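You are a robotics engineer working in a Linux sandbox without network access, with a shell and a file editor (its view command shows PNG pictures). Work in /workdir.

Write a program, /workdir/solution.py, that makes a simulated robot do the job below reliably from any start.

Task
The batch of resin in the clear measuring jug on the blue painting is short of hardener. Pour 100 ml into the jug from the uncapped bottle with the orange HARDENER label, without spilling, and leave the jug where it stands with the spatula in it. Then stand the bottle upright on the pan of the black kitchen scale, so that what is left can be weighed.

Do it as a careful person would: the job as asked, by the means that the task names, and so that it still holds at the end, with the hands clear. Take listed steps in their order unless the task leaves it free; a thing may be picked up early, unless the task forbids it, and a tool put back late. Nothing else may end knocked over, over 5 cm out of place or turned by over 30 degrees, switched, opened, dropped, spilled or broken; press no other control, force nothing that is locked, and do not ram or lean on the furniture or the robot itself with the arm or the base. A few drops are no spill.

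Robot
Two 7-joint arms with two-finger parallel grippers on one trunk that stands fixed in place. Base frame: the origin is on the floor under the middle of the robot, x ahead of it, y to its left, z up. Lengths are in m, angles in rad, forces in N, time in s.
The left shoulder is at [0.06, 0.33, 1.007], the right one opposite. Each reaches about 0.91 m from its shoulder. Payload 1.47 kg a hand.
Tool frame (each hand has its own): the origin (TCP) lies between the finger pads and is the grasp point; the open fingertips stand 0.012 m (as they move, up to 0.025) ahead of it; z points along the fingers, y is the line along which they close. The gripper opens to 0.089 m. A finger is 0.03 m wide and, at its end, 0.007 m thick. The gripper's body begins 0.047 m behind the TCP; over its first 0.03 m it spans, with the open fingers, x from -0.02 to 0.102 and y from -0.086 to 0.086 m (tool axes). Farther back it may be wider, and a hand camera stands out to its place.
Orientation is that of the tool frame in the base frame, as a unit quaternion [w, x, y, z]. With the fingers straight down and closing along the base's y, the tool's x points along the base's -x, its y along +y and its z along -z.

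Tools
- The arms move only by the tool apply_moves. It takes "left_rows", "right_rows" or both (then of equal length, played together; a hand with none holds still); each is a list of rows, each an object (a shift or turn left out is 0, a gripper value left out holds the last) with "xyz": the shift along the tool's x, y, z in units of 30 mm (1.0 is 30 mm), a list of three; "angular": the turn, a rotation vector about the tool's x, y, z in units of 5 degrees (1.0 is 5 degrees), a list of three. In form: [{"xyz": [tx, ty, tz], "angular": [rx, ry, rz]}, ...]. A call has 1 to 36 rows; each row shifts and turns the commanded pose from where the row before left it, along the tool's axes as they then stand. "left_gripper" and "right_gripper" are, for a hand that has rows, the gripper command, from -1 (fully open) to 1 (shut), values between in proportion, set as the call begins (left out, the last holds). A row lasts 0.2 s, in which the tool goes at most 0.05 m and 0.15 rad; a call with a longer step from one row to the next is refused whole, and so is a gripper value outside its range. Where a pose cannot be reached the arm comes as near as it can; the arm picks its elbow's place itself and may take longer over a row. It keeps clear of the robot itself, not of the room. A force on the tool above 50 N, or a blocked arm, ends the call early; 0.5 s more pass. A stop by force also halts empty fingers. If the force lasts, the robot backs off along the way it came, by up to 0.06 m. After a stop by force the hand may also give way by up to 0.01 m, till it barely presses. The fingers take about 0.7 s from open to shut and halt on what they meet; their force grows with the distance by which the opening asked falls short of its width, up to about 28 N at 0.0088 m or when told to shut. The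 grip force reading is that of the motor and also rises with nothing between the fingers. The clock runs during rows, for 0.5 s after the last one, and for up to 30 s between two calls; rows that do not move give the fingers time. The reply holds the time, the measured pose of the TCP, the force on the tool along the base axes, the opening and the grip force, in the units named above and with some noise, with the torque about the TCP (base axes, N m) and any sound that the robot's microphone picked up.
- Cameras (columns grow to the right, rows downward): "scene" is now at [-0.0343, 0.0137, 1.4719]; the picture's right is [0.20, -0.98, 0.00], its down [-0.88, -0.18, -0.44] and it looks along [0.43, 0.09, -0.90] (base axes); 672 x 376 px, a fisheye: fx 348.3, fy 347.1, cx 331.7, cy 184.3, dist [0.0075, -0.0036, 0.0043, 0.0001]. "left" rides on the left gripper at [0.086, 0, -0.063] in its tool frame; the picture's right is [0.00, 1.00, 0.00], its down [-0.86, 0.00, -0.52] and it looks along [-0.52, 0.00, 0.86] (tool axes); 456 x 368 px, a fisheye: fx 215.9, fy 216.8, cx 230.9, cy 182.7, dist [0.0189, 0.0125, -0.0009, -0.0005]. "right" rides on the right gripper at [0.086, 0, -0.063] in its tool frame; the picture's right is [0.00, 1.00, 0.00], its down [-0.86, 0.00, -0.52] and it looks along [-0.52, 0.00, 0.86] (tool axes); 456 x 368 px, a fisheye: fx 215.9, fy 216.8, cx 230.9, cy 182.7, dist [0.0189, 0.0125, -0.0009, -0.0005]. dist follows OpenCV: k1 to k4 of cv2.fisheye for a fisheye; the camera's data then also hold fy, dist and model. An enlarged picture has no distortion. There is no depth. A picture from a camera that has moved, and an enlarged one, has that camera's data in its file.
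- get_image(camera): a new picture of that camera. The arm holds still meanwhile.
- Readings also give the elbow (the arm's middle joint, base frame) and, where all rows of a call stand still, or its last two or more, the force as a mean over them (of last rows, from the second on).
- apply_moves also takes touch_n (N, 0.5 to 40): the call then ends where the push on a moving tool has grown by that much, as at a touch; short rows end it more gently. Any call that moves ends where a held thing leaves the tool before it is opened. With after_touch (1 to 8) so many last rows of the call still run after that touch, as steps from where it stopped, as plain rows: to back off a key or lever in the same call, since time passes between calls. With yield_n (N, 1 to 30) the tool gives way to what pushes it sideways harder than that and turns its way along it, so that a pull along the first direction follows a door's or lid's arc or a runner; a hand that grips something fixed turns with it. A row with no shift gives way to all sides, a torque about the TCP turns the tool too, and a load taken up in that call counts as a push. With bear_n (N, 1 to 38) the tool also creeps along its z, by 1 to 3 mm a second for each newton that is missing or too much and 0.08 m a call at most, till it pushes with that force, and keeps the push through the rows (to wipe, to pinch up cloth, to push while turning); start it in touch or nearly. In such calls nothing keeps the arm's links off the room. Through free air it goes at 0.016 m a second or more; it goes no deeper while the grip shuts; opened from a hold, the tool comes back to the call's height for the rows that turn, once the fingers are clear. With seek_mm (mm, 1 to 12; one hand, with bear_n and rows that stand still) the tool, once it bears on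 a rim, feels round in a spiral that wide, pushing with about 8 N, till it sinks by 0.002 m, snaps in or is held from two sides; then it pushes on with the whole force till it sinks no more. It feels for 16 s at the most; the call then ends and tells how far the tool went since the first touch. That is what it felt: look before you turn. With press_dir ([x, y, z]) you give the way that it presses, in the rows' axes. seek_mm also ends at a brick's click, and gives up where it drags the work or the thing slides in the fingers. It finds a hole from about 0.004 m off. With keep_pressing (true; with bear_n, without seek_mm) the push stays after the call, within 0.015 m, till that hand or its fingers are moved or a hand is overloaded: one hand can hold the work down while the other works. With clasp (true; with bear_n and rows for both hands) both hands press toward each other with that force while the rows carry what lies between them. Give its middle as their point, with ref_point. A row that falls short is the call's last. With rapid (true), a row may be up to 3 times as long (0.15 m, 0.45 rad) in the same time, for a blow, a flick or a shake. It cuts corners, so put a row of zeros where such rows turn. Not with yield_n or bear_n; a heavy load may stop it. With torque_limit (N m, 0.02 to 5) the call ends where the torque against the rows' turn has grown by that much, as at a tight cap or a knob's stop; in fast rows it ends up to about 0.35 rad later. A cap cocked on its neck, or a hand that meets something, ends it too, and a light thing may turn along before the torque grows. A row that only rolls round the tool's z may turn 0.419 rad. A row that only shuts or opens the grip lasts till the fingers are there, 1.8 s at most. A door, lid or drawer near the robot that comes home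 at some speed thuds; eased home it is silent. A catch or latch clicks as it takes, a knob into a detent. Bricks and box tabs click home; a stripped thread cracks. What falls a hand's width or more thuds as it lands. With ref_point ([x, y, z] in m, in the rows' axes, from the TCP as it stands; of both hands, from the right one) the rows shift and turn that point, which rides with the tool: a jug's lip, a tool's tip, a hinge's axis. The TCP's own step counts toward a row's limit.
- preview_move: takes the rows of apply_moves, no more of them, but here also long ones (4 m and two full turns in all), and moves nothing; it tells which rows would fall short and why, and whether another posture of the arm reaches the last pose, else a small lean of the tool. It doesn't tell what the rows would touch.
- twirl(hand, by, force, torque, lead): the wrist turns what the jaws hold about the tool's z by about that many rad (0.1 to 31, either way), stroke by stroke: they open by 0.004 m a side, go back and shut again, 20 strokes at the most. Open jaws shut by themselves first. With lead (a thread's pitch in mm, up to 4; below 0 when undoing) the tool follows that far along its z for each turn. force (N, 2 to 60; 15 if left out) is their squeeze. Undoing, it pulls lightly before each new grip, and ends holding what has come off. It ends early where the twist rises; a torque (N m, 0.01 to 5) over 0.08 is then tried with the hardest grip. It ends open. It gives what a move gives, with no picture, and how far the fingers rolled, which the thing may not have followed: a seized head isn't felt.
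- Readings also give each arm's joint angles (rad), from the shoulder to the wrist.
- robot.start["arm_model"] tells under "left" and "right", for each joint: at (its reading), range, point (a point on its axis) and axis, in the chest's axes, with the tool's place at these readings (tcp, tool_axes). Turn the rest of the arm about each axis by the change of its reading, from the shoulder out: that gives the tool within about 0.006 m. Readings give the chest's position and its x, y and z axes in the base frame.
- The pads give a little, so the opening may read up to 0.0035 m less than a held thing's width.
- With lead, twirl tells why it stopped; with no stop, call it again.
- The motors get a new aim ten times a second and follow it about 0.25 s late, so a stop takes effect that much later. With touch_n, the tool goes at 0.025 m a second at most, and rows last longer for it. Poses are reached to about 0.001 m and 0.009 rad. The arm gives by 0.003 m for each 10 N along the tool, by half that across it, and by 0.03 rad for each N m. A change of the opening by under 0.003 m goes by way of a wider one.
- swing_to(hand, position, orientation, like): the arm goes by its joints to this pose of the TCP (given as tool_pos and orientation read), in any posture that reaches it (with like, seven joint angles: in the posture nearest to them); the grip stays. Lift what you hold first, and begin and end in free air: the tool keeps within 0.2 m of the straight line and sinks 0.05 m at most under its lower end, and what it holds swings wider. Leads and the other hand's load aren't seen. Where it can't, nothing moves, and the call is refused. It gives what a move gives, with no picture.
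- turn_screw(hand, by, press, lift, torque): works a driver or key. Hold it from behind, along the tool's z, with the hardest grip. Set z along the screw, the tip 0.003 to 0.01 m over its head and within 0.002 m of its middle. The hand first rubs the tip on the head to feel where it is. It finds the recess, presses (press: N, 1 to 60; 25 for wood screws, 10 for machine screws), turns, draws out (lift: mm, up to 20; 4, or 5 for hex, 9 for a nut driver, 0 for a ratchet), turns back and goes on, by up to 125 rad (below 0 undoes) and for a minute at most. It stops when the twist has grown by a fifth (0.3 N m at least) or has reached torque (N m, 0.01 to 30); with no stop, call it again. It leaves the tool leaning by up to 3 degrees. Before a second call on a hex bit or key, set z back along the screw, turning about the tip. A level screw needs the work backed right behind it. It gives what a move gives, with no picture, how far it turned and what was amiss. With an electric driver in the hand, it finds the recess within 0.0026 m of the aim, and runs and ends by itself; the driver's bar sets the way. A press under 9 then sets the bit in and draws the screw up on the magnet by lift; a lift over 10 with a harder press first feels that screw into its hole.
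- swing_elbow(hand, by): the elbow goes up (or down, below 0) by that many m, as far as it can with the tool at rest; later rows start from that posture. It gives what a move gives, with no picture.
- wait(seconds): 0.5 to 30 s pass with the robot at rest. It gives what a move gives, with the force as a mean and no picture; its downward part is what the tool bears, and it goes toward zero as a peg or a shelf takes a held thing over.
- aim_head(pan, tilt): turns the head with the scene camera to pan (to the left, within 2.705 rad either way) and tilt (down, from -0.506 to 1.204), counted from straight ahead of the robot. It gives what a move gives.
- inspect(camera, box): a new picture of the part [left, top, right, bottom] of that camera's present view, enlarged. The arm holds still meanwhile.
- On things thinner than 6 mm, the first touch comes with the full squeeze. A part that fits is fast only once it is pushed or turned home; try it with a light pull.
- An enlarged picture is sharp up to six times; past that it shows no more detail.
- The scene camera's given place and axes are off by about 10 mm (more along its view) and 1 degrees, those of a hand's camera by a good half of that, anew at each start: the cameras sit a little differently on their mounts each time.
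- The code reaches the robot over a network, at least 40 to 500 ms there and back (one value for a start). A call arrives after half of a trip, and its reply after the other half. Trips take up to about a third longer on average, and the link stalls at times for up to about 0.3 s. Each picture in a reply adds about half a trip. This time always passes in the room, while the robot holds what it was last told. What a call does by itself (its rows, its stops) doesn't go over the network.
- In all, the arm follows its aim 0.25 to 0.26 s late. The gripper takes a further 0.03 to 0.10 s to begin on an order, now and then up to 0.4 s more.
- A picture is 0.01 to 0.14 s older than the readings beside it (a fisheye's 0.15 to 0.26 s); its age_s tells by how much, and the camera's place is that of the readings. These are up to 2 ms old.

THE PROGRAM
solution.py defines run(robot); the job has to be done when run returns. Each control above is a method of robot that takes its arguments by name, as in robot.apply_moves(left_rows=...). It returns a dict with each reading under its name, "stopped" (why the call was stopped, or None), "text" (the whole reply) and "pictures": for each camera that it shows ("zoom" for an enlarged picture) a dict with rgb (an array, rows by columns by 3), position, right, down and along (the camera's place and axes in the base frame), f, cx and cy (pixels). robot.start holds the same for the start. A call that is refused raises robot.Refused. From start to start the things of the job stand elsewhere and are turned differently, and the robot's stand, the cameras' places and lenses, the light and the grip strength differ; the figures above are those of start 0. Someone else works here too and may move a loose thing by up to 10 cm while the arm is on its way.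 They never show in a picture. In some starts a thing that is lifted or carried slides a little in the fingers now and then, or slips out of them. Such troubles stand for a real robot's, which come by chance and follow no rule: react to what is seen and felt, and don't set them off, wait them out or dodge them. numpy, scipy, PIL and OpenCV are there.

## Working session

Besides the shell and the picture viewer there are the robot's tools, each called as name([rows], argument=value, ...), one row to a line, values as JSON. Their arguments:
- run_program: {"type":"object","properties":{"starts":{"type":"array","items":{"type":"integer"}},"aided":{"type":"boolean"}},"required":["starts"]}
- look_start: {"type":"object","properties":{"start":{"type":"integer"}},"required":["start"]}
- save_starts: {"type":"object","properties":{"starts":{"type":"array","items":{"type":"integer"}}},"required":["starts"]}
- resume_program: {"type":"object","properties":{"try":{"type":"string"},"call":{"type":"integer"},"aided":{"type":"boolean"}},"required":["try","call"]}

Start 0 reads:
time_s: 0.0
left_tool_pos: [0.3036, 0.1018, 1.2887]
left_orientation: [0.0, 0.001, 1.0, -0.001]
left_ft_force: [0.2, 0.2, 0.7]
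left_ft_torque: [0.02, -0.01, 0.0]
left_opening: 0.0888
left_finger_force: 0.0
left_joint angles: [0.634, -0.204, 0.089, 1.279, 0.021, 2.065, -2.412]
left_elbow: [0.0493, 0.3329, 1.3048]
right_tool_pos: [0.2995, -0.1138, 1.2881]
right_orientation: [0.0, 0.0, 1.0, 0.0]
right_ft_force: [0.3, -0.1, 0.3]
right_ft_torque: [0.0, 0.02, -0.02]
right_opening: 0.0887
right_finger_force: 0.0
right_joint angles: [0.67, -0.237, 0.045, 1.314, 0.012, 2.065, -2.421]
right_elbow: [0.0429, -0.3406, 1.3059]
chest position: [-0.0001, -0.0001, 1.0071]
chest axes: [[1.0, -0.0002, 0.0], [0.0002, 1.0, 0.0], [0.0, 0.0, 1.0]]
head pan, tilt: [0.199, 1.112]
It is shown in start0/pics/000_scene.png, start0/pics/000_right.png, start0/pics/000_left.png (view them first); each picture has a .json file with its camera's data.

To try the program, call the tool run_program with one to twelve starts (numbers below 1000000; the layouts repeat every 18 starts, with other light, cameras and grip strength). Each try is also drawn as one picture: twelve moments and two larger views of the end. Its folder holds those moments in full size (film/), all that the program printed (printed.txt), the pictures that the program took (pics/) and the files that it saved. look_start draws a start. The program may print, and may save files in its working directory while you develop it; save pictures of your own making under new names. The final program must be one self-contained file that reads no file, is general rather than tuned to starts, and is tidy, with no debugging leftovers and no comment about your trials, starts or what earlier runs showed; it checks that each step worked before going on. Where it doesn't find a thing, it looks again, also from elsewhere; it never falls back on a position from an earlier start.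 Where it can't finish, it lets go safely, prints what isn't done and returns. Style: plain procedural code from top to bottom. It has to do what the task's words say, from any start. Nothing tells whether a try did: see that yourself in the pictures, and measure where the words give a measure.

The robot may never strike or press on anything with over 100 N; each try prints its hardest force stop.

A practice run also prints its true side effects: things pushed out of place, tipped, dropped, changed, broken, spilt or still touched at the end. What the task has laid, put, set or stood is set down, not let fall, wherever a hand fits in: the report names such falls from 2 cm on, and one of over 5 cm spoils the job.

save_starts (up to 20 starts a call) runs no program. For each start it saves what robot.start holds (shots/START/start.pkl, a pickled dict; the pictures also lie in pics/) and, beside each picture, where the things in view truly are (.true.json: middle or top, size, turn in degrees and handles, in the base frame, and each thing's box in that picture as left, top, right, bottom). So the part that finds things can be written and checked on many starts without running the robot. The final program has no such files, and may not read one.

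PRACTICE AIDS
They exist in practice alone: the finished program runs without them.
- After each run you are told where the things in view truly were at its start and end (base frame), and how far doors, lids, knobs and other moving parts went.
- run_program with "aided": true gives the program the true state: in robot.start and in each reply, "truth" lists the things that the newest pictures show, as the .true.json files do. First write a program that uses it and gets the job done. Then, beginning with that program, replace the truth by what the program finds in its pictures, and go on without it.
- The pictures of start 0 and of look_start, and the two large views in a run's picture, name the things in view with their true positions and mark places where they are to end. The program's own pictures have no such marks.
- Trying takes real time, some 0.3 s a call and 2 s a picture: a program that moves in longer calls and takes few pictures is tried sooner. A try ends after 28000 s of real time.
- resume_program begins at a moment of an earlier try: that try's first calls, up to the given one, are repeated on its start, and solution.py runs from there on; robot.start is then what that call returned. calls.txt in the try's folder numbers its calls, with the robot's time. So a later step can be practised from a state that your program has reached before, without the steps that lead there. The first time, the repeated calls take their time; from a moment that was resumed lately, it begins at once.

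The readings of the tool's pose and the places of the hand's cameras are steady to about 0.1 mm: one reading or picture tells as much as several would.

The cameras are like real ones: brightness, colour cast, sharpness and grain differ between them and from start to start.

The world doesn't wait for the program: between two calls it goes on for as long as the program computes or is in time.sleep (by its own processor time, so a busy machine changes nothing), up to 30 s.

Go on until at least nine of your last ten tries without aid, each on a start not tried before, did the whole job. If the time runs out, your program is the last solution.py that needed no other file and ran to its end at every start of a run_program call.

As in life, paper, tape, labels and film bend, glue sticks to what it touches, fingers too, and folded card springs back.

```bash
cd /workdir; ls -laR . | head -50; cat start0/pics/*.json; nproc; free -g; python3 -V; pip list 2>/dev/null
```

```text
.:
total 16
drwxr-xr-x  4 agent agent 4096 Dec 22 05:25 .
drwxr-xr-x 22 root  root  4096 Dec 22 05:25 ..
drwxr-xr-x  2 agent agent 4096 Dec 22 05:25 pics
drwxr-xr-x  3 agent agent 4096 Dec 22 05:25 start0

./pics:
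total 8
drwxr-xr-x 2 agent agent 4096 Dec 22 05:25 .
drwxr-xr-x 4 agent agent 4096 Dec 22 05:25 ..

./start0:
total 12
drwxr-xr-x 3 agent agent 4096 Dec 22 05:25 .
drwxr-xr-x 4 agent agent 4096 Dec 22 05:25 ..
drwxr-xr-x 2 agent agent 4096 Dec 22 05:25 pics

./start0/pics:
total 808
drwxr-xr-x 2 agent agent   4096 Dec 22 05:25 .
drwxr-xr-x 3 agent agent   4096 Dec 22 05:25 ..
-rw-r--r-- 1 agent agent    272 Jan  1  1970 000_left.json
-rw-r--r-- 1 agent agent 226778 Jan  1  1970 000_left.png
-rw-r--r-- 1 agent agent    273 Jan  1  1970 000_right.json
-rw-r--r-- 1 agent agent 234399 Jan  1  1970 000_right.png
-rw-r--r-- 1 agent agent    275 Jan  1  1970 000_scene.json
-rw-r--r-- 1 agent agent 336417 Jan  1  1970 000_scene.png
{"position": [0.2168, 0.1024, 1.3526], "right": [0.0019, 1.0, -0.0014], "down": [0.8554, -0.0009, 0.518], "along": [0.518, -0.0022, -0.8554], "f": 215.9, "cx": 230.9, "cy": 182.7, "fy": 216.8, "dist": [0.0189, 0.0125, -0.0009, -0.0005], "model": "fisheye", "age_s": 0.219}{"position": [0.2128, -0.1141, 1.3517], "right": [0.0006, 1.0, 0.0006], "down": [0.8558, -0.0009, 0.5173], "along": [0.5173, 0.0002, -0.8558], "f": 215.9, "cx": 230.9, "cy": 182.7, "fy": 216.8, "dist": [0.0189, 0.0125, -0.0009, -0.0005], "model": "fisheye", "age_s": 0.175}{"position": [-0.0343, 0.0137, 1.4719], "right": [0.1979, -0.9802, 0.0], "down": [-0.8785, -0.1773, -0.4437], "along": [0.4349, 0.0878, -0.8962], "f": 348.3, "cx": 331.7, "cy": 184.3, "fy": 347.1, "dist": [0.0075, -0.0036, 0.0043, 0.0001], "model": "fisheye", "age_s": 0.225}2
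               total        used        free      shared  buff/cache   available
Mem:               3           0           3           0           0           3
Swap:              0           0           0
Python 3.13.15
```

View /workdir/start0/pics/000_scene.png

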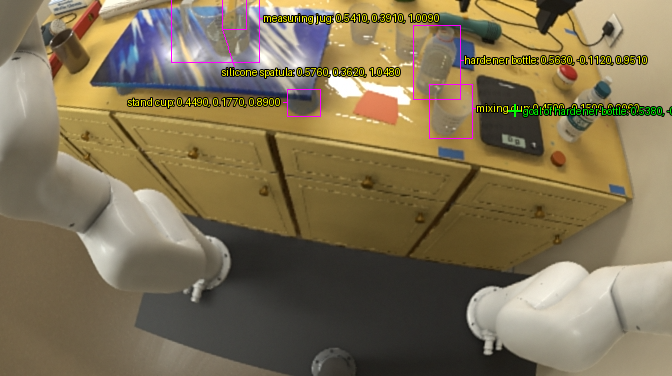

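View /workdir/start0/pics/000_right.png

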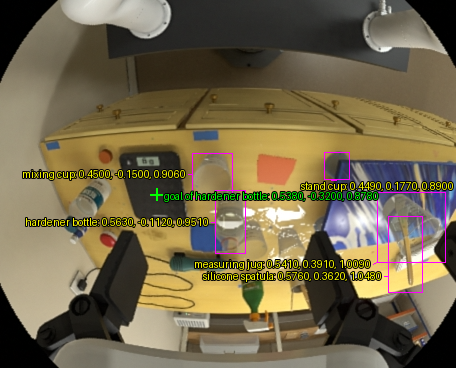

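View /workdir/start0/pics/000_left.png

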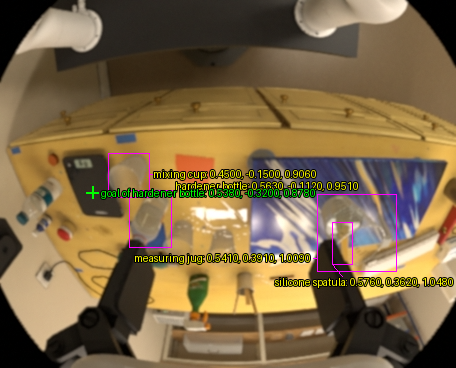

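save_starts(starts=[0,1,2,3,4,5,6,7,8,9,10,11,12,13,14,15,16,17])

```text
shots/0: start.pkl, pics/000_scene.true.json, pics/000_right.true.json, pics/000_left.true.json
shots/1: start.pkl, pics/000_scene.true.json, pics/000_right.true.json, pics/000_left.true.json
shots/2: start.pkl, pics/000_scene.true.json, pics/000_right.true.json, pics/000_left.true.json
shots/3: start.pkl, pics/000_scene.true.json, pics/000_right.true.json, pics/000_left.true.json
shots/4: start.pkl, pics/000_scene.true.json, pics/000_right.true.json, pics/000_left.true.json
shots/5: start.pkl, pics/000_scene.true.json, pics/000_right.true.json, pics/000_left.true.json
shots/6: start.pkl, pics/000_scene.true.json, pics/000_right.true.json, pics/000_left.true.json
shots/7: start.pkl, pics/000_scene.true.json, pics/000_right.true.json, pics/000_left.true.json
shots/8: start.pkl, pics/000_scene.true.json, pics/000_right.true.json, pics/000_left.true.json
shots/9: start.pkl, pics/000_scene.true.json, pics/000_right.true.json, pics/000_left.true.json
shots/10: start.pkl, pics/000_scene.true.json, pics/000_right.true.json, pics/000_left.true.json
shots/11: start.pkl, pics/000_scene.true.json, pics/000_right.true.json, pics/000_left.true.json
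shots/12: start.pkl, pics/000_scene.true.json, pics/000_right.true.json, pics/000_left.true.json
shots/13: start.pkl, pics/000_scene.true.json, pics/000_right.true.json, pics/000_left.true.json
shots/14: start.pkl, pics/000_scene.true.json, pics/000_right.true.json, pics/000_left.true.json
shots/15: start.pkl, pics/000_scene.true.json, pics/000_right.true.json, pics/000_left.true.json
shots/16: start.pkl, pics/000_scene.true.json, pics/000_right.true.json, pics/000_left.true.json
shots/17: start.pkl, pics/000_scene.true.json, pics/000_right.true.json, pics/000_left.true.json
```

```bash
cd /workdir; python3 -c "
import numpy, scipy, cv2, PIL; print(numpy.__version__, scipy.__version__, cv2.__version__, PIL.__version__)
try:
    import matplotlib; print(matplotlib.__version__)
except Exception as e: print(e)
"; ls -R shots | head -30; which gcc g++ cc
```

```text
2.3.5 1.16.1 4.12.0 12.3.0
No module named 'matplotlib'
shots:
0
1
10
11
12
13
14
15
16
17
2
3
4
5
6
7
8
9

shots/0:
pics
start.pkl

shots/0/pics:
000_left.json
000_left.png
000_left.true.json
000_right.json
000_right.pngwhich: no gcc in (/usr/local/sbin:/usr/local/bin:/usr/sbin:/usr/bin:/sbin:/bin)
which: no g++ in (/usr/local/sbin:/usr/local/bin:/usr/sbin:/usr/bin:/sbin:/bin)
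which: no cc in (/usr/local/sbin:/usr/local/bin:/usr/sbin:/usr/bin:/sbin:/bin)
```

```bash
cd /workdir; cat shots/0/pics/000_right.true.json; echo; python3 -c "
import pickle,numpy as np
d=pickle.load(open('shots/0/start.pkl','rb'))
for k,v in d.items():
    if k=='pictures':
        for c,p in v.items():
            print(c,{a:(b.shape if hasattr(b,'shape') and b.ndim==3 else b) for a,b in p.items()})
    else: print(k,repr(v))
"
```

```text
{"time_s": 0.0, "things": [{"name": "hardener bottle", "centre": [0.563, -0.112, 0.951], "size": [0.07, 0.07, 0.183], "yaw": 72.0, "tilt": 0, "foot_top_z": [0.86, 1.043], "box": [215, 190, 245, 253]}, {"name": "measuring jug", "centre": [0.541, 0.391, 1.009], "size": [0.207, 0.129, 0.14], "yaw": -90.0, "tilt": 0, "foot_top_z": [0.938, 1.079], "handles": [[0.54, 0.478, 1.028]], "box": [377, 192, 445, 262]}, {"name": "kitchen scale pan", "top": [0.538, -0.32, 0.878], "size": [0.146, 0.14], "yaw": -90.0}, {"name": "mixing cup", "centre": [0.45, -0.15, 0.906], "size": [0.084, 0.084, 0.092], "yaw": -90.0, "tilt": 0, "foot_top_z": [0.86, 0.952], "box": [192, 153, 232, 198]}, {"name": "stand cup", "centre": [0.449, 0.177, 0.89], "size": [0.073, 0.073, 0.06], "yaw": -70.0, "tilt": 180, "foot_top_z": [0.86, 0.92], "box": [324, 152, 349, 179]}, {"name": "silicone spatula", "centre": [0.576, 0.362, 1.048], "size": [0.048, 0.008, 0.244], "yaw": -106.0, "tilt": 31, "foot_top_z": [0.941, 1.156], "box": [388, 216, 422, 292]}]}
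stopped None
text 'time_s: 0.0\nleft_tool_pos: [0.3036, 0.1018, 1.2887]\nleft_orientation: [0.0, 0.001, 1.0, -0.001]\nleft_ft_force: [0.2, 0.2, 0.7]\nleft_ft_torque: [0.02, -0.01, 0.0]\nleft_opening: 0.0888\nleft_finger_force: 0.0\nleft_joint angles: [0.634, -0.204, 0.089, 1.279, 0.021, 2.065, -2.412]\nleft_elbow: [0.0493, 0.3329, 1.3048]\nright_tool_pos: [0.2995, -0.1138, 1.2881]\nright_orientation: [0.0, 0.0, 1.0, 0.0]\nright_ft_force: [0.3, -0.1, 0.3]\nright_ft_torque: [0.0, 0.02, -0.02]\nright_opening: 0.0887\nright_finger_force: 0.0\nright_joint angles: [0.67, -0.237, 0.045, 1.314, 0.012, 2.065, -2.421]\nright_elbow: [0.0429, -0.3406, 1.3059]\nchest position: [-0.0001, -0.0001, 1.0071]\nchest axes: [[1.0, -0.0002, 0.0], [0.0002, 1.0, 0.0], [0.0, 0.0, 1.0]]\nhead pan, tilt: [0.199, 1.112]'
time_s 0.0
left_tool_pos [0.3036, 0.1018, 1.2887]
left_orientation [0.0, 0.001, 1.0, -0.001]
left_ft_force [0.2, 0.2, 0.7]
left_ft_torque [0.02, -0.01, 0.0]
left_opening 0.0888
left_finger_force 0.0
left_joint angles [0.634, -0.204, 0.089, 1.279, 0.021, 2.065, -2.412]
left_elbow [0.0493, 0.3329, 1.3048]
right_tool_pos [0.2995, -0.1138, 1.2881]
right_orientation [0.0, 0.0, 1.0, 0.0]
right_ft_force [0.3, -0.1, 0.3]
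right_ft_torque [0.0, 0.02, -0.02]
right_opening 0.0887
right_finger_force 0.0
right_joint angles [0.67, -0.237, 0.045, 1.314, 0.012, 2.065, -2.421]
right_elbow [0.0429, -0.3406, 1.3059]
chest position [-0.0001, -0.0001, 1.0071]
chest axes [[1.0, -0.0002, 0.0], [0.0002, 1.0, 0.0], [0.0, 0.0, 1.0]]
head pan, tilt [0.199, 1.112]
scene {'position': array([-0.0343,  0.0137,  1.4719]), 'right': array([ 0.1979, -0.9802,  0.    ]), 'down': array([-0.8785, -0.1773, -0.4437]), 'along': array([ 0.4349,  0.0878, -0.8962]), 'f': 348.3, 'cx': 331.7, 'cy': 184.3, 'fy': 347.1, 'dist': array([ 0.0075, -0.0036,  0.0043,  0.0001]), 'model': 'fisheye', 'age_s': 0.225, 'rgb': (376, 672, 3)}
right {'position': array([ 0.2128, -0.1141,  1.3517]), 'right': array([6.e-04, 1.e+00, 6.e-04]), 'down': array([ 0.8558, -0.0009,  0.5173]), 'along': array([ 5.173e-01,  2.000e-04, -8.558e-01]), 'f': 215.9, 'cx': 230.9, 'cy': 182.7, 'fy': 216.8, 'dist': array([ 0.0189,  0.0125, -0.0009, -0.0005]), 'model': 'fisheye', 'age_s': 0.175, 'rgb': (368, 456, 3)}
left {'position': array([0.2168, 0.1024, 1.3526]), 'right': array([ 0.0019,  1.    , -0.0014]), 'down': array([ 0.8554, -0.0009,  0.518 ]), 'along': array([ 0.518 , -0.0022, -0.8554]), 'f': 215.9, 'cx': 230.9, 'cy': 182.7, 'fy': 216.8, 'dist': array([ 0.0189,  0.0125, -0.0009, -0.0005]), 'model': 'fisheye', 'age_s': 0.219, 'rgb': (368, 456, 3)}
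arm_model {'left': {'at': [0.63303, -0.20351, 0.08988, 1.27863, 0.02164, 2.06403, -2.41135], 'range': [[-3.05433, 3.05433], [-2.02458, 2.05949], [-3.05433, 3.05433], [-0.05236, 3.15905], [-3.05433, 3.05433], [-1.65806, 3.10669], [-3.05433, 3.05433]], 'point': [[0.06, 0.33, 0.0], [0.06, 0.33, 0.0], [0.0123, 0.365, 0.287], [0.0508, 0.3309, 0.2975], [0.2468, 0.1531, 0.5283], [0.2468, 0.1531, 0.5283], [0.3034, 0.1022, 0.4314]], 'axis': [[0.0, 0.0, -1.0], [0.5916, 0.8063, 0.0], [0.1629, -0.1195, -0.9794], [0.66, 0.7511, 0.0181], [-0.6554, 0.5874, -0.4747], [0.6678, 0.7444, -0.0009], [-0.0004, 0.0016, 1.0]], 'slides': [False, False, False, False, False, False, False], 'tcp': [0.3035, 0.102, 0.2816], 'tool_axes': [[-1.0, 0.0009, -0.0004], [0.0009, 1.0, -0.0016], [0.0004, -0.0016, -1.0]]}, 'right': {'at': [0.67003, -0.23771, 0.04608, 1.31353, 0.01292, 2.06542, -2.42077], 'range': [[-3.05433, 3.05433], [-2.02458, 2.05949], [-3.05433, 3.05433], [-0.05236, 3.15905], [-3.05433, 3.05433], [-1.65806, 3.10669], [-3.05433, 3.05433]], 'point': [[0.06, -0.33, 0.0], [0.06, -0.33, 0.0], [0.0059, -0.3728, 0.2848], [0.0444, -0.3393, 0.2971], [0.2426, -0.1639, 0.5279], [0.2426, -0.1639, 0.5279], [0.2996, -0.1137, 0.4309]], 'axis': [[0.0, 0.0, 1.0], [-0.6211, 0.7838, 0.0], [-0.1845, -0.1462, 0.9719], [-0.6555, 0.7551, -0.0109], [0.6613, 0.5809, 0.4747], [-0.6602, 0.7511, 0.0005], [-0.0002, 0.0004, -1.0]], 'slides': [False, False, False, False, False, False, False], 'tcp': [0.2996, -0.1136, 0.2811], 'tool_axes': [[-1.0, -0.0003, 0.0002], [-0.0003, 1.0, 0.0004], [-0.0002, 0.0004, -1.0]]}}
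```

```bash
cd /workdir; python3 -c "
import json,pickle
for s in range(18):
    T={}
    for c in ['scene','left','right']:
        j=json.load(open(f'shots/{s}/pics/000_{c}.true.json'))
        L=j if isinstance(j,list) else j.get('things',j)
        for t in L:
            T[t['name']]=t
    d=pickle.load(open(f'shots/{s}/start.pkl','rb'))
    print('---',s,d['left_tool_pos'],d['right_tool_pos'],[ (k,v) for k,v in d.items() if 'head' in k or 'chest p' in k])
    for n,t in T.items():
        print('   ',{k:v for k,v in t.items() if k!='box'})
"
```

```text
--- 0 [0.3036, 0.1018, 1.2887] [0.2995, -0.1138, 1.2881] [('chest position', [-0.0001, -0.0001, 1.0071]), ('head pan, tilt', [0.199, 1.112])]
    {'name': 'hardener bottle', 'centre': [0.563, -0.112, 0.951], 'size': [0.07, 0.07, 0.183], 'yaw': 72.0, 'tilt': 0, 'foot_top_z': [0.86, 1.043]}
    {'name': 'measuring jug', 'centre': [0.541, 0.391, 1.009], 'size': [0.207, 0.129, 0.14], 'yaw': -90.0, 'tilt': 0, 'foot_top_z': [0.938, 1.079], 'handles': [[0.54, 0.478, 1.028]]}
    {'name': 'kitchen scale pan', 'top': [0.538, -0.32, 0.878], 'size': [0.146, 0.14], 'yaw': -90.0}
    {'name': 'mixing cup', 'centre': [0.45, -0.15, 0.906], 'size': [0.084, 0.084, 0.092], 'yaw': -90.0, 'tilt': 0, 'foot_top_z': [0.86, 0.952]}
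    {'name': 'stand cup', 'centre': [0.449, 0.177, 0.89], 'size': [0.073, 0.073, 0.06], 'yaw': -70.0, 'tilt': 180, 'foot_top_z': [0.86, 0.92]}
    {'name': 'silicone spatula', 'centre': [0.576, 0.362, 1.048], 'size': [0.048, 0.008, 0.244], 'yaw': -106.0, 'tilt': 31, 'foot_top_z': [0.941, 1.156]}
--- 1 [0.3111, 0.0771, 1.2884] [0.2862, -0.1439, 1.2884] [('chest position', [0.0002, 0.0, 1.0069]), ('head pan, tilt', [-0.136, 0.986])]
    {'name': 'hardener bottle', 'centre': [0.515, -0.123, 0.951], 'size': [0.07, 0.07, 0.183], 'yaw': 72.0, 'tilt': 0, 'foot_top_z': [0.86, 1.043]}
    {'name': 'measuring jug', 'centre': [0.491, 0.341, 1.009], 'size': [0.207, 0.129, 0.14], 'yaw': -90.0, 'tilt': 0, 'foot_top_z': [0.938, 1.079], 'handles': [[0.49, 0.428, 1.028]]}
    {'name': 'kitchen scale pan', 'top': [0.488, -0.37, 0.878], 'size': [0.146, 0.14], 'yaw': -90.0}
    {'name': 'silicone spatula', 'centre': [0.526, 0.312, 1.048], 'size': [0.048, 0.008, 0.244], 'yaw': -106.0, 'tilt': 31, 'foot_top_z': [0.941, 1.156]}
    {'name': 'mixing cup', 'centre': [0.4, -0.2, 0.906], 'size': [0.084, 0.084, 0.092], 'yaw': -90.0, 'tilt': 0, 'foot_top_z': [0.86, 0.952]}
    {'name': 'stand cup', 'centre': [0.399, 0.127, 0.89], 'size': [0.073, 0.073, 0.06], 'yaw': -70.0, 'tilt': 180, 'foot_top_z': [0.86, 0.92]}
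--- 2 [0.3065, 0.0936, 1.2885] [0.2778, -0.1599, 1.2884] [('chest position', [-0.0, 0.0001, 1.0071]), ('head pan, tilt', [0.3, 0.459])]
    {'name': 'hardener bottle', 'centre': [0.577, -0.136, 0.951], 'size': [0.07, 0.07, 0.183], 'yaw': 97.0, 'tilt': 0, 'foot_top_z': [0.86, 1.043]}
    {'name': 'measuring jug', 'centre': [0.541, 0.391, 1.009], 'size': [0.207, 0.129, 0.14], 'yaw': -90.0, 'tilt': 0, 'foot_top_z': [0.938, 1.079], 'handles': [[0.54, 0.478, 1.028]]}
    {'name': 'kitchen scale pan', 'top': [0.538, -0.32, 0.878], 'size': [0.146, 0.14], 'yaw': -90.0}
    {'name': 'mixing cup', 'centre': [0.45, -0.15, 0.906], 'size': [0.084, 0.084, 0.092], 'yaw': -90.0, 'tilt': 0, 'foot_top_z': [0.86, 0.952]}
    {'name': 'stand cup', 'centre': [0.449, 0.177, 0.89], 'size': [0.073, 0.073, 0.06], 'yaw': -70.0, 'tilt': 180, 'foot_top_z': [0.86, 0.92]}
--- 3 [0.2779, 0.1595, 1.2884] [0.3067, -0.0925, 1.2879] [('chest position', [-0.0001, 0.0001, 1.0069]), ('head pan, tilt', [0.237, 0.482])]
    {'name': 'hardener bottle', 'centre': [0.525, 0.064, 0.951], 'size': [0.07, 0.07, 0.183], 'yaw': 95.0, 'tilt': 0, 'foot_top_z': [0.86, 1.043]}
    {'name': 'measuring jug', 'centre': [0.491, 0.441, 1.009], 'size': [0.207, 0.129, 0.14], 'yaw': -90.0, 'tilt': 0, 'foot_top_z': [0.938, 1.079], 'handles': [[0.49, 0.528, 1.028]]}
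    {'name': 'kitchen scale pan', 'top': [0.488, -0.27, 0.878], 'size': [0.146, 0.14], 'yaw': -90.0}
    {'name': 'mixing cup', 'centre': [0.4, -0.1, 0.906], 'size': [0.084, 0.084, 0.092], 'yaw': -90.0, 'tilt': 0, 'foot_top_z': [0.86, 0.952]}
    {'name': 'stand cup', 'centre': [0.399, 0.227, 0.89], 'size': [0.073, 0.073, 0.06], 'yaw': -70.0, 'tilt': 180, 'foot_top_z': [0.86, 0.92]}
    {'name': 'silicone spatula', 'centre': [0.526, 0.412, 1.048], 'size': [0.048, 0.008, 0.244], 'yaw': -106.0, 'tilt': 31, 'foot_top_z': [0.941, 1.156]}
--- 4 [0.2958, 0.1232, 1.2885] [0.3269, -0.3298, 1.2889] [('chest position', [0.0, 0.0, 1.007]), ('head pan, tilt', [0.391, 0.967])]
    {'name': 'hardener bottle', 'centre': [0.458, -0.049, 0.951], 'size': [0.07, 0.07, 0.183], 'yaw': -72.0, 'tilt': 0, 'foot_top_z': [0.86, 1.043]}
    {'name': 'measuring jug', 'centre': [0.441, 0.441, 1.009], 'size': [0.207, 0.129, 0.14], 'yaw': -89.0, 'tilt': 0, 'foot_top_z': [0.938, 1.079], 'handles': [[0.44, 0.528, 1.028]]}
    {'name': 'kitchen scale pan', 'top': [0.438, -0.27, 0.878], 'size': [0.146, 0.14], 'yaw': -90.0}
    {'name': 'lid', 'centre': [0.32, -0.4, 0.868], 'size': [0.038, 0.038, 0.016], 'yaw': -90.0, 'tilt': 0, 'foot_top_z': [0.86, 0.876]}
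    {'name': 'resin bottle', 'centre': [0.42, -0.45, 0.951], 'size': [0.07, 0.07, 0.183], 'yaw': -115.0, 'tilt': 0, 'foot_top_z': [0.86, 1.043]}
    {'name': 'kitchen scale tare button', 'centre': [0.334, -0.325, 0.879], 'handles': [[0.334, -0.325, 0.881]], 'moves': 'slides', 'axis': [0.0, 0.0, -1.0], 'now': -0.0, 'shut_open': [0.0, 0.002]}
    {'name': 'stand cup', 'centre': [0.349, 0.227, 0.89], 'size': [0.073, 0.073, 0.06], 'yaw': -70.0, 'tilt': 180, 'foot_top_z': [0.86, 0.92]}
    {'name': 'silicone spatula', 'centre': [0.476, 0.412, 1.048], 'size': [0.048, 0.008, 0.244], 'yaw': -106.0, 'tilt': 31, 'foot_top_z': [0.941, 1.156]}
    {'name': 'kitchen scale', 'centre': [0.42, -0.27, 0.869], 'size': [0.17, 0.22, 0.018], 'yaw': -90.0, 'tilt': 0, 'foot_top_z': [0.86, 0.878]}
    {'name': 'notched spreader', 'centre': [0.371, 0.054, 0.861], 'size': [0.1, 0.082, 0.002], 'yaw': -98.0, 'tilt': 0, 'foot_top_z': [0.86, 0.862]}
    {'name': 'mixing cup', 'centre': [0.35, -0.1, 0.906], 'size': [0.084, 0.084, 0.092], 'yaw': -90.0, 'tilt': 0, 'foot_top_z': [0.86, 0.952]}
--- 5 [0.2951, 0.1251, 1.288] [0.2913, -0.1336, 1.2883] [('chest position', [0.0001, 0.0001, 1.0069]), ('head pan, tilt', [0.346, 0.857])]
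    {'name': 'hardener bottle', 'centre': [0.56, -0.069, 0.951], 'size': [0.07, 0.07, 0.183], 'yaw': 92.0, 'tilt': 0, 'foot_top_z': [0.86, 1.043]}
    {'name': 'measuring jug', 'centre': [0.541, 0.391, 1.009], 'size': [0.207, 0.129, 0.14], 'yaw': -90.0, 'tilt': 0, 'foot_top_z': [0.938, 1.079], 'handles': [[0.54, 0.478, 1.028]]}
    {'name': 'kitchen scale pan', 'top': [0.538, -0.32, 0.878], 'size': [0.146, 0.14], 'yaw': -90.0}
    {'name': 'mixing cup', 'centre': [0.45, -0.15, 0.906], 'size': [0.084, 0.084, 0.092], 'yaw': -90.0, 'tilt': 0, 'foot_top_z': [0.86, 0.952]}
    {'name': 'stand cup', 'centre': [0.449, 0.177, 0.89], 'size': [0.073, 0.073, 0.06], 'yaw': -70.0, 'tilt': 180, 'foot_top_z': [0.86, 0.92]}
    {'name': 'silicone spatula', 'centre': [0.576, 0.362, 1.048], 'size': [0.048, 0.008, 0.244], 'yaw': -106.0, 'tilt': 31, 'foot_top_z': [0.941, 1.156]}
--- 6 [0.2777, 0.1595, 1.2882] [0.3017, -0.1071, 1.2882] [('chest position', [0.0001, 0.0001, 1.0071]), ('head pan, tilt', [0.382, 0.77])]
    {'name': 'hardener bottle', 'centre': [0.565, -0.08, 0.951], 'size': [0.07, 0.07, 0.183], 'yaw': 23.0, 'tilt': 0, 'foot_top_z': [0.86, 1.043]}
    {'name': 'measuring jug', 'centre': [0.541, 0.441, 1.009], 'size': [0.207, 0.129, 0.14], 'yaw': -90.0, 'tilt': 0, 'foot_top_z': [0.938, 1.079], 'handles': [[0.54, 0.528, 1.028]]}
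    {'name': 'kitchen scale pan', 'top': [0.538, -0.27, 0.878], 'size': [0.146, 0.14], 'yaw': -90.0}
    {'name': 'mixing cup', 'centre': [0.45, -0.1, 0.906], 'size': [0.084, 0.084, 0.092], 'yaw': -90.0, 'tilt': 0, 'foot_top_z': [0.86, 0.952]}
    {'name': 'stand cup', 'centre': [0.449, 0.227, 0.89], 'size': [0.073, 0.073, 0.06], 'yaw': -70.0, 'tilt': 180, 'foot_top_z': [0.86, 0.92]}
--- 7 [0.2701, 0.1719, 1.2885] [0.3047, -0.0989, 1.3138] [('chest position', [-0.0, -0.0001, 1.0071]), ('head pan, tilt', [0.312, 0.84])]
    {'name': 'hardener bottle', 'centre': [0.553, 0.055, 0.951], 'size': [0.07, 0.07, 0.183], 'yaw': -101.0, 'tilt': 0, 'foot_top_z': [0.86, 1.043]}
    {'name': 'measuring jug', 'centre': [0.491, 0.391, 1.009], 'size': [0.207, 0.129, 0.14], 'yaw': -89.0, 'tilt': 0, 'foot_top_z': [0.938, 1.079], 'handles': [[0.49, 0.478, 1.028]]}
    {'name': 'kitchen scale pan', 'top': [0.488, -0.32, 0.878], 'size': [0.146, 0.14], 'yaw': -90.0}
    {'name': 'silicone spatula', 'centre': [0.526, 0.362, 1.048], 'size': [0.048, 0.008, 0.244], 'yaw': -106.0, 'tilt': 31, 'foot_top_z': [0.941, 1.156]}
    {'name': 'stand cup', 'centre': [0.399, 0.177, 0.89], 'size': [0.073, 0.073, 0.06], 'yaw': -70.0, 'tilt': 180, 'foot_top_z': [0.86, 0.92]}
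    {'name': 'mixing cup', 'centre': [0.4, -0.15, 0.906], 'size': [0.084, 0.084, 0.092], 'yaw': -90.0, 'tilt': 0, 'foot_top_z': [0.86, 0.952]}
--- 8 [0.2971, 0.1202, 1.2885] [0.2941, -0.1274, 1.3231] [('chest position', [-0.0001, -0.0001, 1.007]), ('head pan, tilt', [0.061, 0.499])]
    {'name': 'hardener bottle', 'centre': [0.573, -0.112, 0.951], 'size': [0.07, 0.07, 0.183], 'yaw': -9.0, 'tilt': 0, 'foot_top_z': [0.86, 1.043]}
    {'name': 'measuring jug', 'centre': [0.541, 0.441, 1.009], 'size': [0.207, 0.129, 0.14], 'yaw': -90.0, 'tilt': 0, 'foot_top_z': [0.938, 1.079], 'handles': [[0.54, 0.528, 1.028]]}
    {'name': 'kitchen scale pan', 'top': [0.538, -0.27, 0.878], 'size': [0.146, 0.14], 'yaw': -90.0}
    {'name': 'stand cup', 'centre': [0.449, 0.227, 0.89], 'size': [0.073, 0.073, 0.06], 'yaw': -70.0, 'tilt': 180, 'foot_top_z': [0.86, 0.92]}
    {'name': 'mixing cup', 'centre': [0.45, -0.1, 0.906], 'size': [0.084, 0.084, 0.092], 'yaw': -90.0, 'tilt': 0, 'foot_top_z': [0.86, 0.952]}
--- 9 [0.2979, 0.1179, 1.3133] [0.2757, -0.1637, 1.2885] [('chest position', [-0.0001, -0.0001, 1.0068]), ('head pan, tilt', [0.264, 0.571])]
    {'name': 'hardener bottle', 'centre': [0.531, -0.171, 0.951], 'size': [0.07, 0.07, 0.183], 'yaw': -3.0, 'tilt': 0, 'foot_top_z': [0.86, 1.043]}
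    {'name': 'measuring jug', 'centre': [0.491, 0.391, 1.009], 'size': [0.207, 0.129, 0.14], 'yaw': -89.0, 'tilt': 0, 'foot_top_z': [0.938, 1.079], 'handles': [[0.49, 0.478, 1.028]]}
    {'name': 'kitchen scale pan', 'top': [0.488, -0.32, 0.878], 'size': [0.146, 0.14], 'yaw': -90.0}
    {'name': 'mixing cup', 'centre': [0.4, -0.15, 0.906], 'size': [0.084, 0.084, 0.092], 'yaw': -90.0, 'tilt': 0, 'foot_top_z': [0.86, 0.952]}
    {'name': 'silicone spatula', 'centre': [0.526, 0.362, 1.048], 'size': [0.048, 0.008, 0.244], 'yaw': -106.0, 'tilt': 31, 'foot_top_z': [0.941, 1.156]}
    {'name': 'stand cup', 'centre': [0.399, 0.177, 0.89], 'size': [0.073, 0.073, 0.06], 'yaw': -70.0, 'tilt': 180, 'foot_top_z': [0.86, 0.92]}
--- 10 [0.2809, 0.1539, 1.315] [0.3139, -0.065, 1.2883] [('chest position', [0.0002, -0.0001, 1.0071]), ('head pan, tilt', [0.206, 0.377])]
    {'name': 'hardener bottle', 'centre': [0.569, 0.019, 0.951], 'size': [0.07, 0.07, 0.183], 'yaw': 163.0, 'tilt': 0, 'foot_top_z': [0.86, 1.043]}
    {'name': 'measuring jug', 'centre': [0.541, 0.441, 1.009], 'size': [0.207, 0.129, 0.14], 'yaw': -90.0, 'tilt': 0, 'foot_top_z': [0.938, 1.079], 'handles': [[0.54, 0.528, 1.028]]}
    {'name': 'kitchen scale pan', 'top': [0.538, -0.27, 0.878], 'size': [0.146, 0.14], 'yaw': -90.0}
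    {'name': 'mixing cup', 'centre': [0.45, -0.1, 0.906], 'size': [0.084, 0.084, 0.092], 'yaw': -90.0, 'tilt': 0, 'foot_top_z': [0.86, 0.952]}
--- 11 [0.288, 0.1403, 1.2882] [0.303, -0.1041, 1.2882] [('chest position', [0.0, 0.0, 1.0071]), ('head pan, tilt', [0.136, 0.998])]
    {'name': 'hardener bottle', 'centre': [0.514, 0.023, 0.951], 'size': [0.07, 0.07, 0.183], 'yaw': 167.0, 'tilt': 0, 'foot_top_z': [0.86, 1.043]}
    {'name': 'measuring jug', 'centre': [0.491, 0.391, 1.009], 'size': [0.207, 0.129, 0.14], 'yaw': -90.0, 'tilt': 0, 'foot_top_z': [0.938, 1.079], 'handles': [[0.49, 0.478, 1.028]]}
    {'name': 'kitchen scale pan', 'top': [0.488, -0.32, 0.878], 'size': [0.146, 0.14], 'yaw': -90.0}
    {'name': 'mixing cup', 'centre': [0.4, -0.15, 0.906], 'size': [0.084, 0.084, 0.092], 'yaw': -90.0, 'tilt': 0, 'foot_top_z': [0.86, 0.952]}
    {'name': 'silicone spatula', 'centre': [0.526, 0.362, 1.048], 'size': [0.048, 0.008, 0.244], 'yaw': -106.0, 'tilt': 31, 'foot_top_z': [0.941, 1.156]}
    {'name': 'stand cup', 'centre': [0.399, 0.177, 0.89], 'size': [0.073, 0.073, 0.06], 'yaw': -70.0, 'tilt': 180, 'foot_top_z': [0.86, 0.92]}
--- 12 [0.2721, 0.1694, 1.3249] [0.3018, -0.1074, 1.2883] [('chest position', [0.0, -0.0001, 1.007]), ('head pan, tilt', [0.042, 0.995])]
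    {'name': 'hardener bottle', 'centre': [0.596, 0.105, 0.951], 'size': [0.07, 0.07, 0.183], 'yaw': -121.0, 'tilt': 0, 'foot_top_z': [0.86, 1.043]}
    {'name': 'measuring jug', 'centre': [0.541, 0.441, 1.009], 'size': [0.207, 0.129, 0.14], 'yaw': -90.0, 'tilt': 0, 'foot_top_z': [0.938, 1.079], 'handles': [[0.54, 0.528, 1.028]]}
    {'name': 'kitchen scale pan', 'top': [0.538, -0.27, 0.878], 'size': [0.146, 0.14], 'yaw': -90.0}
    {'name': 'mixing cup', 'centre': [0.45, -0.1, 0.906], 'size': [0.084, 0.084, 0.092], 'yaw': -90.0, 'tilt': 0, 'foot_top_z': [0.86, 0.952]}
--- 13 [0.2967, 0.1208, 1.3214] [0.296, -0.1228, 1.2884] [('chest position', [-0.0, 0.0, 1.0069]), ('head pan, tilt', [0.049, 0.805])]
    {'name': 'hardener bottle', 'centre': [0.497, -0.043, 0.951], 'size': [0.07, 0.07, 0.183], 'yaw': -96.0, 'tilt': 0, 'foot_top_z': [0.86, 1.043]}
    {'name': 'measuring jug', 'centre': [0.491, 0.441, 1.009], 'size': [0.207, 0.129, 0.14], 'yaw': -90.0, 'tilt': 0, 'foot_top_z': [0.938, 1.079], 'handles': [[0.49, 0.528, 1.028]]}
    {'name': 'kitchen scale pan', 'top': [0.488, -0.27, 0.878], 'size': [0.146, 0.14], 'yaw': -90.0}
    {'name': 'mixing cup', 'centre': [0.4, -0.1, 0.906], 'size': [0.084, 0.084, 0.092], 'yaw': -90.0, 'tilt': 0, 'foot_top_z': [0.86, 0.952]}
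    {'name': 'lid', 'centre': [0.47, -0.45, 1.038], 'size': [0.038, 0.038, 0.016], 'yaw': -115.0, 'tilt': 0, 'foot_top_z': [1.03, 1.046]}
--- 14 [0.3171, 0.0468, 1.2885] [0.3166, -0.2304, 1.2884] [('chest position', [0.0001, 0.0002, 1.007]), ('head pan, tilt', [-0.047, 0.492])]
    {'name': 'hardener bottle', 'centre': [0.543, -0.224, 0.951], 'size': [0.07, 0.07, 0.183], 'yaw': 31.0, 'tilt': 0, 'foot_top_z': [0.86, 1.043]}
    {'name': 'measuring jug', 'centre': [0.491, 0.341, 1.009], 'size': [0.207, 0.129, 0.14], 'yaw': -90.0, 'tilt': 0, 'foot_top_z': [0.938, 1.079], 'handles': [[0.49, 0.428, 1.028]]}
    {'name': 'kitchen scale pan', 'top': [0.488, -0.37, 0.878], 'size': [0.146, 0.14], 'yaw': -90.0}
    {'name': 'mixing cup', 'centre': [0.4, -0.2, 0.906], 'size': [0.084, 0.084, 0.092], 'yaw': -90.0, 'tilt': 0, 'foot_top_z': [0.86, 0.952]}
    {'name': 'stand cup', 'centre': [0.399, 0.127, 0.89], 'size': [0.073, 0.073, 0.06], 'yaw': -70.0, 'tilt': 180, 'foot_top_z': [0.86, 0.92]}
    {'name': 'silicone spatula', 'centre': [0.526, 0.312, 1.048], 'size': [0.048, 0.008, 0.244], 'yaw': -106.0, 'tilt': 31, 'foot_top_z': [0.941, 1.156]}
    {'name': 'lid', 'centre': [0.47, -0.55, 1.038], 'size': [0.038, 0.038, 0.016], 'yaw': -115.0, 'tilt': 0, 'foot_top_z': [1.03, 1.046]}
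    {'name': 'notched spreader', 'centre': [0.421, -0.046, 0.861], 'size': [0.1, 0.082, 0.002], 'yaw': -98.0, 'tilt': 0, 'foot_top_z': [0.86, 0.862]}
--- 15 [0.3014, 0.1093, 1.2884] [0.2892, -0.1379, 1.3234] [('chest position', [0.0, 0.0, 1.007]), ('head pan, tilt', [0.377, 0.969])]
    {'name': 'hardener bottle', 'centre': [0.522, -0.145, 0.951], 'size': [0.07, 0.07, 0.183], 'yaw': -108.0, 'tilt': 0, 'foot_top_z': [0.86, 1.043]}
    {'name': 'measuring jug', 'centre': [0.491, 0.341, 1.009], 'size': [0.207, 0.129, 0.14], 'yaw': -90.0, 'tilt': 0, 'foot_top_z': [0.938, 1.079], 'handles': [[0.49, 0.428, 1.028]]}
    {'name': 'kitchen scale pan', 'top': [0.488, -0.37, 0.878], 'size': [0.146, 0.14], 'yaw': -90.0}
    {'name': 'silicone spatula', 'centre': [0.526, 0.312, 1.048], 'size': [0.048, 0.008, 0.244], 'yaw': -106.0, 'tilt': 31, 'foot_top_z': [0.941, 1.156]}
    {'name': 'stand cup', 'centre': [0.399, 0.127, 0.89], 'size': [0.073, 0.073, 0.06], 'yaw': -70.0, 'tilt': 180, 'foot_top_z': [0.86, 0.92]}
    {'name': 'mixing cup', 'centre': [0.4, -0.2, 0.906], 'size': [0.084, 0.084, 0.092], 'yaw': -90.0, 'tilt': 0, 'foot_top_z': [0.86, 0.952]}
--- 16 [0.2905, 0.1351, 1.2884] [0.2775, -0.1604, 1.2885] [('chest position', [-0.0, 0.0, 1.007]), ('head pan, tilt', [0.038, 0.351])]
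    {'name': 'hardener bottle', 'centre': [0.55, -0.14, 0.951], 'size': [0.07, 0.07, 0.183], 'yaw': 0.0, 'tilt': 0, 'foot_top_z': [0.86, 1.043]}
    {'name': 'measuring jug', 'centre': [0.541, 0.391, 1.009], 'size': [0.207, 0.129, 0.14], 'yaw': -90.0, 'tilt': 0, 'foot_top_z': [0.938, 1.079], 'handles': [[0.54, 0.478, 1.028]]}
    {'name': 'kitchen scale pan', 'top': [0.538, -0.32, 0.878], 'size': [0.146, 0.14], 'yaw': -90.0}
    {'name': 'mixing cup', 'centre': [0.45, -0.15, 0.906], 'size': [0.084, 0.084, 0.092], 'yaw': -90.0, 'tilt': 0, 'foot_top_z': [0.86, 0.952]}
    {'name': 'stand cup', 'centre': [0.449, 0.177, 0.89], 'size': [0.073, 0.073, 0.06], 'yaw': -70.0, 'tilt': 180, 'foot_top_z': [0.86, 0.92]}
    {'name': 'silicone spatula', 'centre': [0.576, 0.362, 1.048], 'size': [0.048, 0.008, 0.244], 'yaw': -106.0, 'tilt': 31, 'foot_top_z': [0.941, 1.156]}
--- 17 [0.3163, 0.2307, 1.2884] [0.3271, -0.3299, 1.2886] [('chest position', [-0.0001, -0.0001, 1.0069]), ('head pan, tilt', [-0.024, 0.833])]
    {'name': 'hardener bottle', 'centre': [0.461, 0.109, 0.951], 'size': [0.07, 0.07, 0.183], 'yaw': 90.0, 'tilt': 0, 'foot_top_z': [0.86, 1.043]}
    {'name': 'measuring jug', 'centre': [0.441, 0.441, 1.009], 'size': [0.207, 0.129, 0.14], 'yaw': -89.0, 'tilt': 0, 'foot_top_z': [0.938, 1.079], 'handles': [[0.44, 0.528, 1.028]]}
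    {'name': 'kitchen scale pan', 'top': [0.438, -0.27, 0.878], 'size': [0.146, 0.14], 'yaw': -90.0}
    {'name': 'lid', 'centre': [0.32, -0.4, 0.868], 'size': [0.038, 0.038, 0.016], 'yaw': -90.0, 'tilt': 0, 'foot_top_z': [0.86, 0.876]}
    {'name': 'silicone spatula', 'centre': [0.476, 0.412, 1.048], 'size': [0.048, 0.008, 0.244], 'yaw': -106.0, 'tilt': 31, 'foot_top_z': [0.941, 1.156]}
    {'name': 'resin bottle', 'centre': [0.42, -0.45, 0.951], 'size': [0.07, 0.07, 0.183], 'yaw': -115.0, 'tilt': 0, 'foot_top_z': [0.86, 1.043]}
    {'name': 'stand cup', 'centre': [0.349, 0.227, 0.89], 'size': [0.073, 0.073, 0.06], 'yaw': -70.0, 'tilt': 180, 'foot_top_z': [0.86, 0.92]}
    {'name': 'kitchen scale tare button', 'centre': [0.334, -0.325, 0.879], 'handles': [[0.334, -0.325, 0.881]], 'moves': 'slides', 'axis': [0.0, 0.0, -1.0], 'now': -0.0, 'shut_open': [0.0, 0.002]}
    {'name': 'kitchen scale', 'centre': [0.42, -0.27, 0.869], 'size': [0.17, 0.22, 0.018], 'yaw': -90.0, 'tilt': 0, 'foot_top_z': [0.86, 0.878]}
```

```bash
cd /workdir; mkdir -p dev view; cat > dev/montage.py <<'E'
import pickle, numpy as np, cv2, sys
def mont(ims, cols):
    h=max(i.shape[0] for i in ims); w=max(i.shape[1] for i in ims)
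    rows=(len(ims)+cols-1)//cols
    M=np.zeros((rows*h,cols*w,3),np.uint8)
    for k,i in enumerate(ims):
        M[(k//cols)*h:(k//cols)*h+i.shape[0],(k%cols)*w:(k%cols)*w+i.shape[1]]=i
    return M
if __name__=='__main__':
    ims=[]
    for s in range(18):
        d=pickle.load(open(f'shots/{s}/start.pkl','rb'))
        im=d['pictures']['scene']['rgb'][:,:,::-1].copy()
        cv2.putText(im,str(s),(5,25),0,0.9,(0,0,255),2)
        ims.append(im)
    cv2.imwrite('view/m0.png',mont(ims[:9],3)); cv2.imwrite('view/m1.png',mont(ims[9:],3))
E
python3 dev/montage.py
```

```text
(no output)
```

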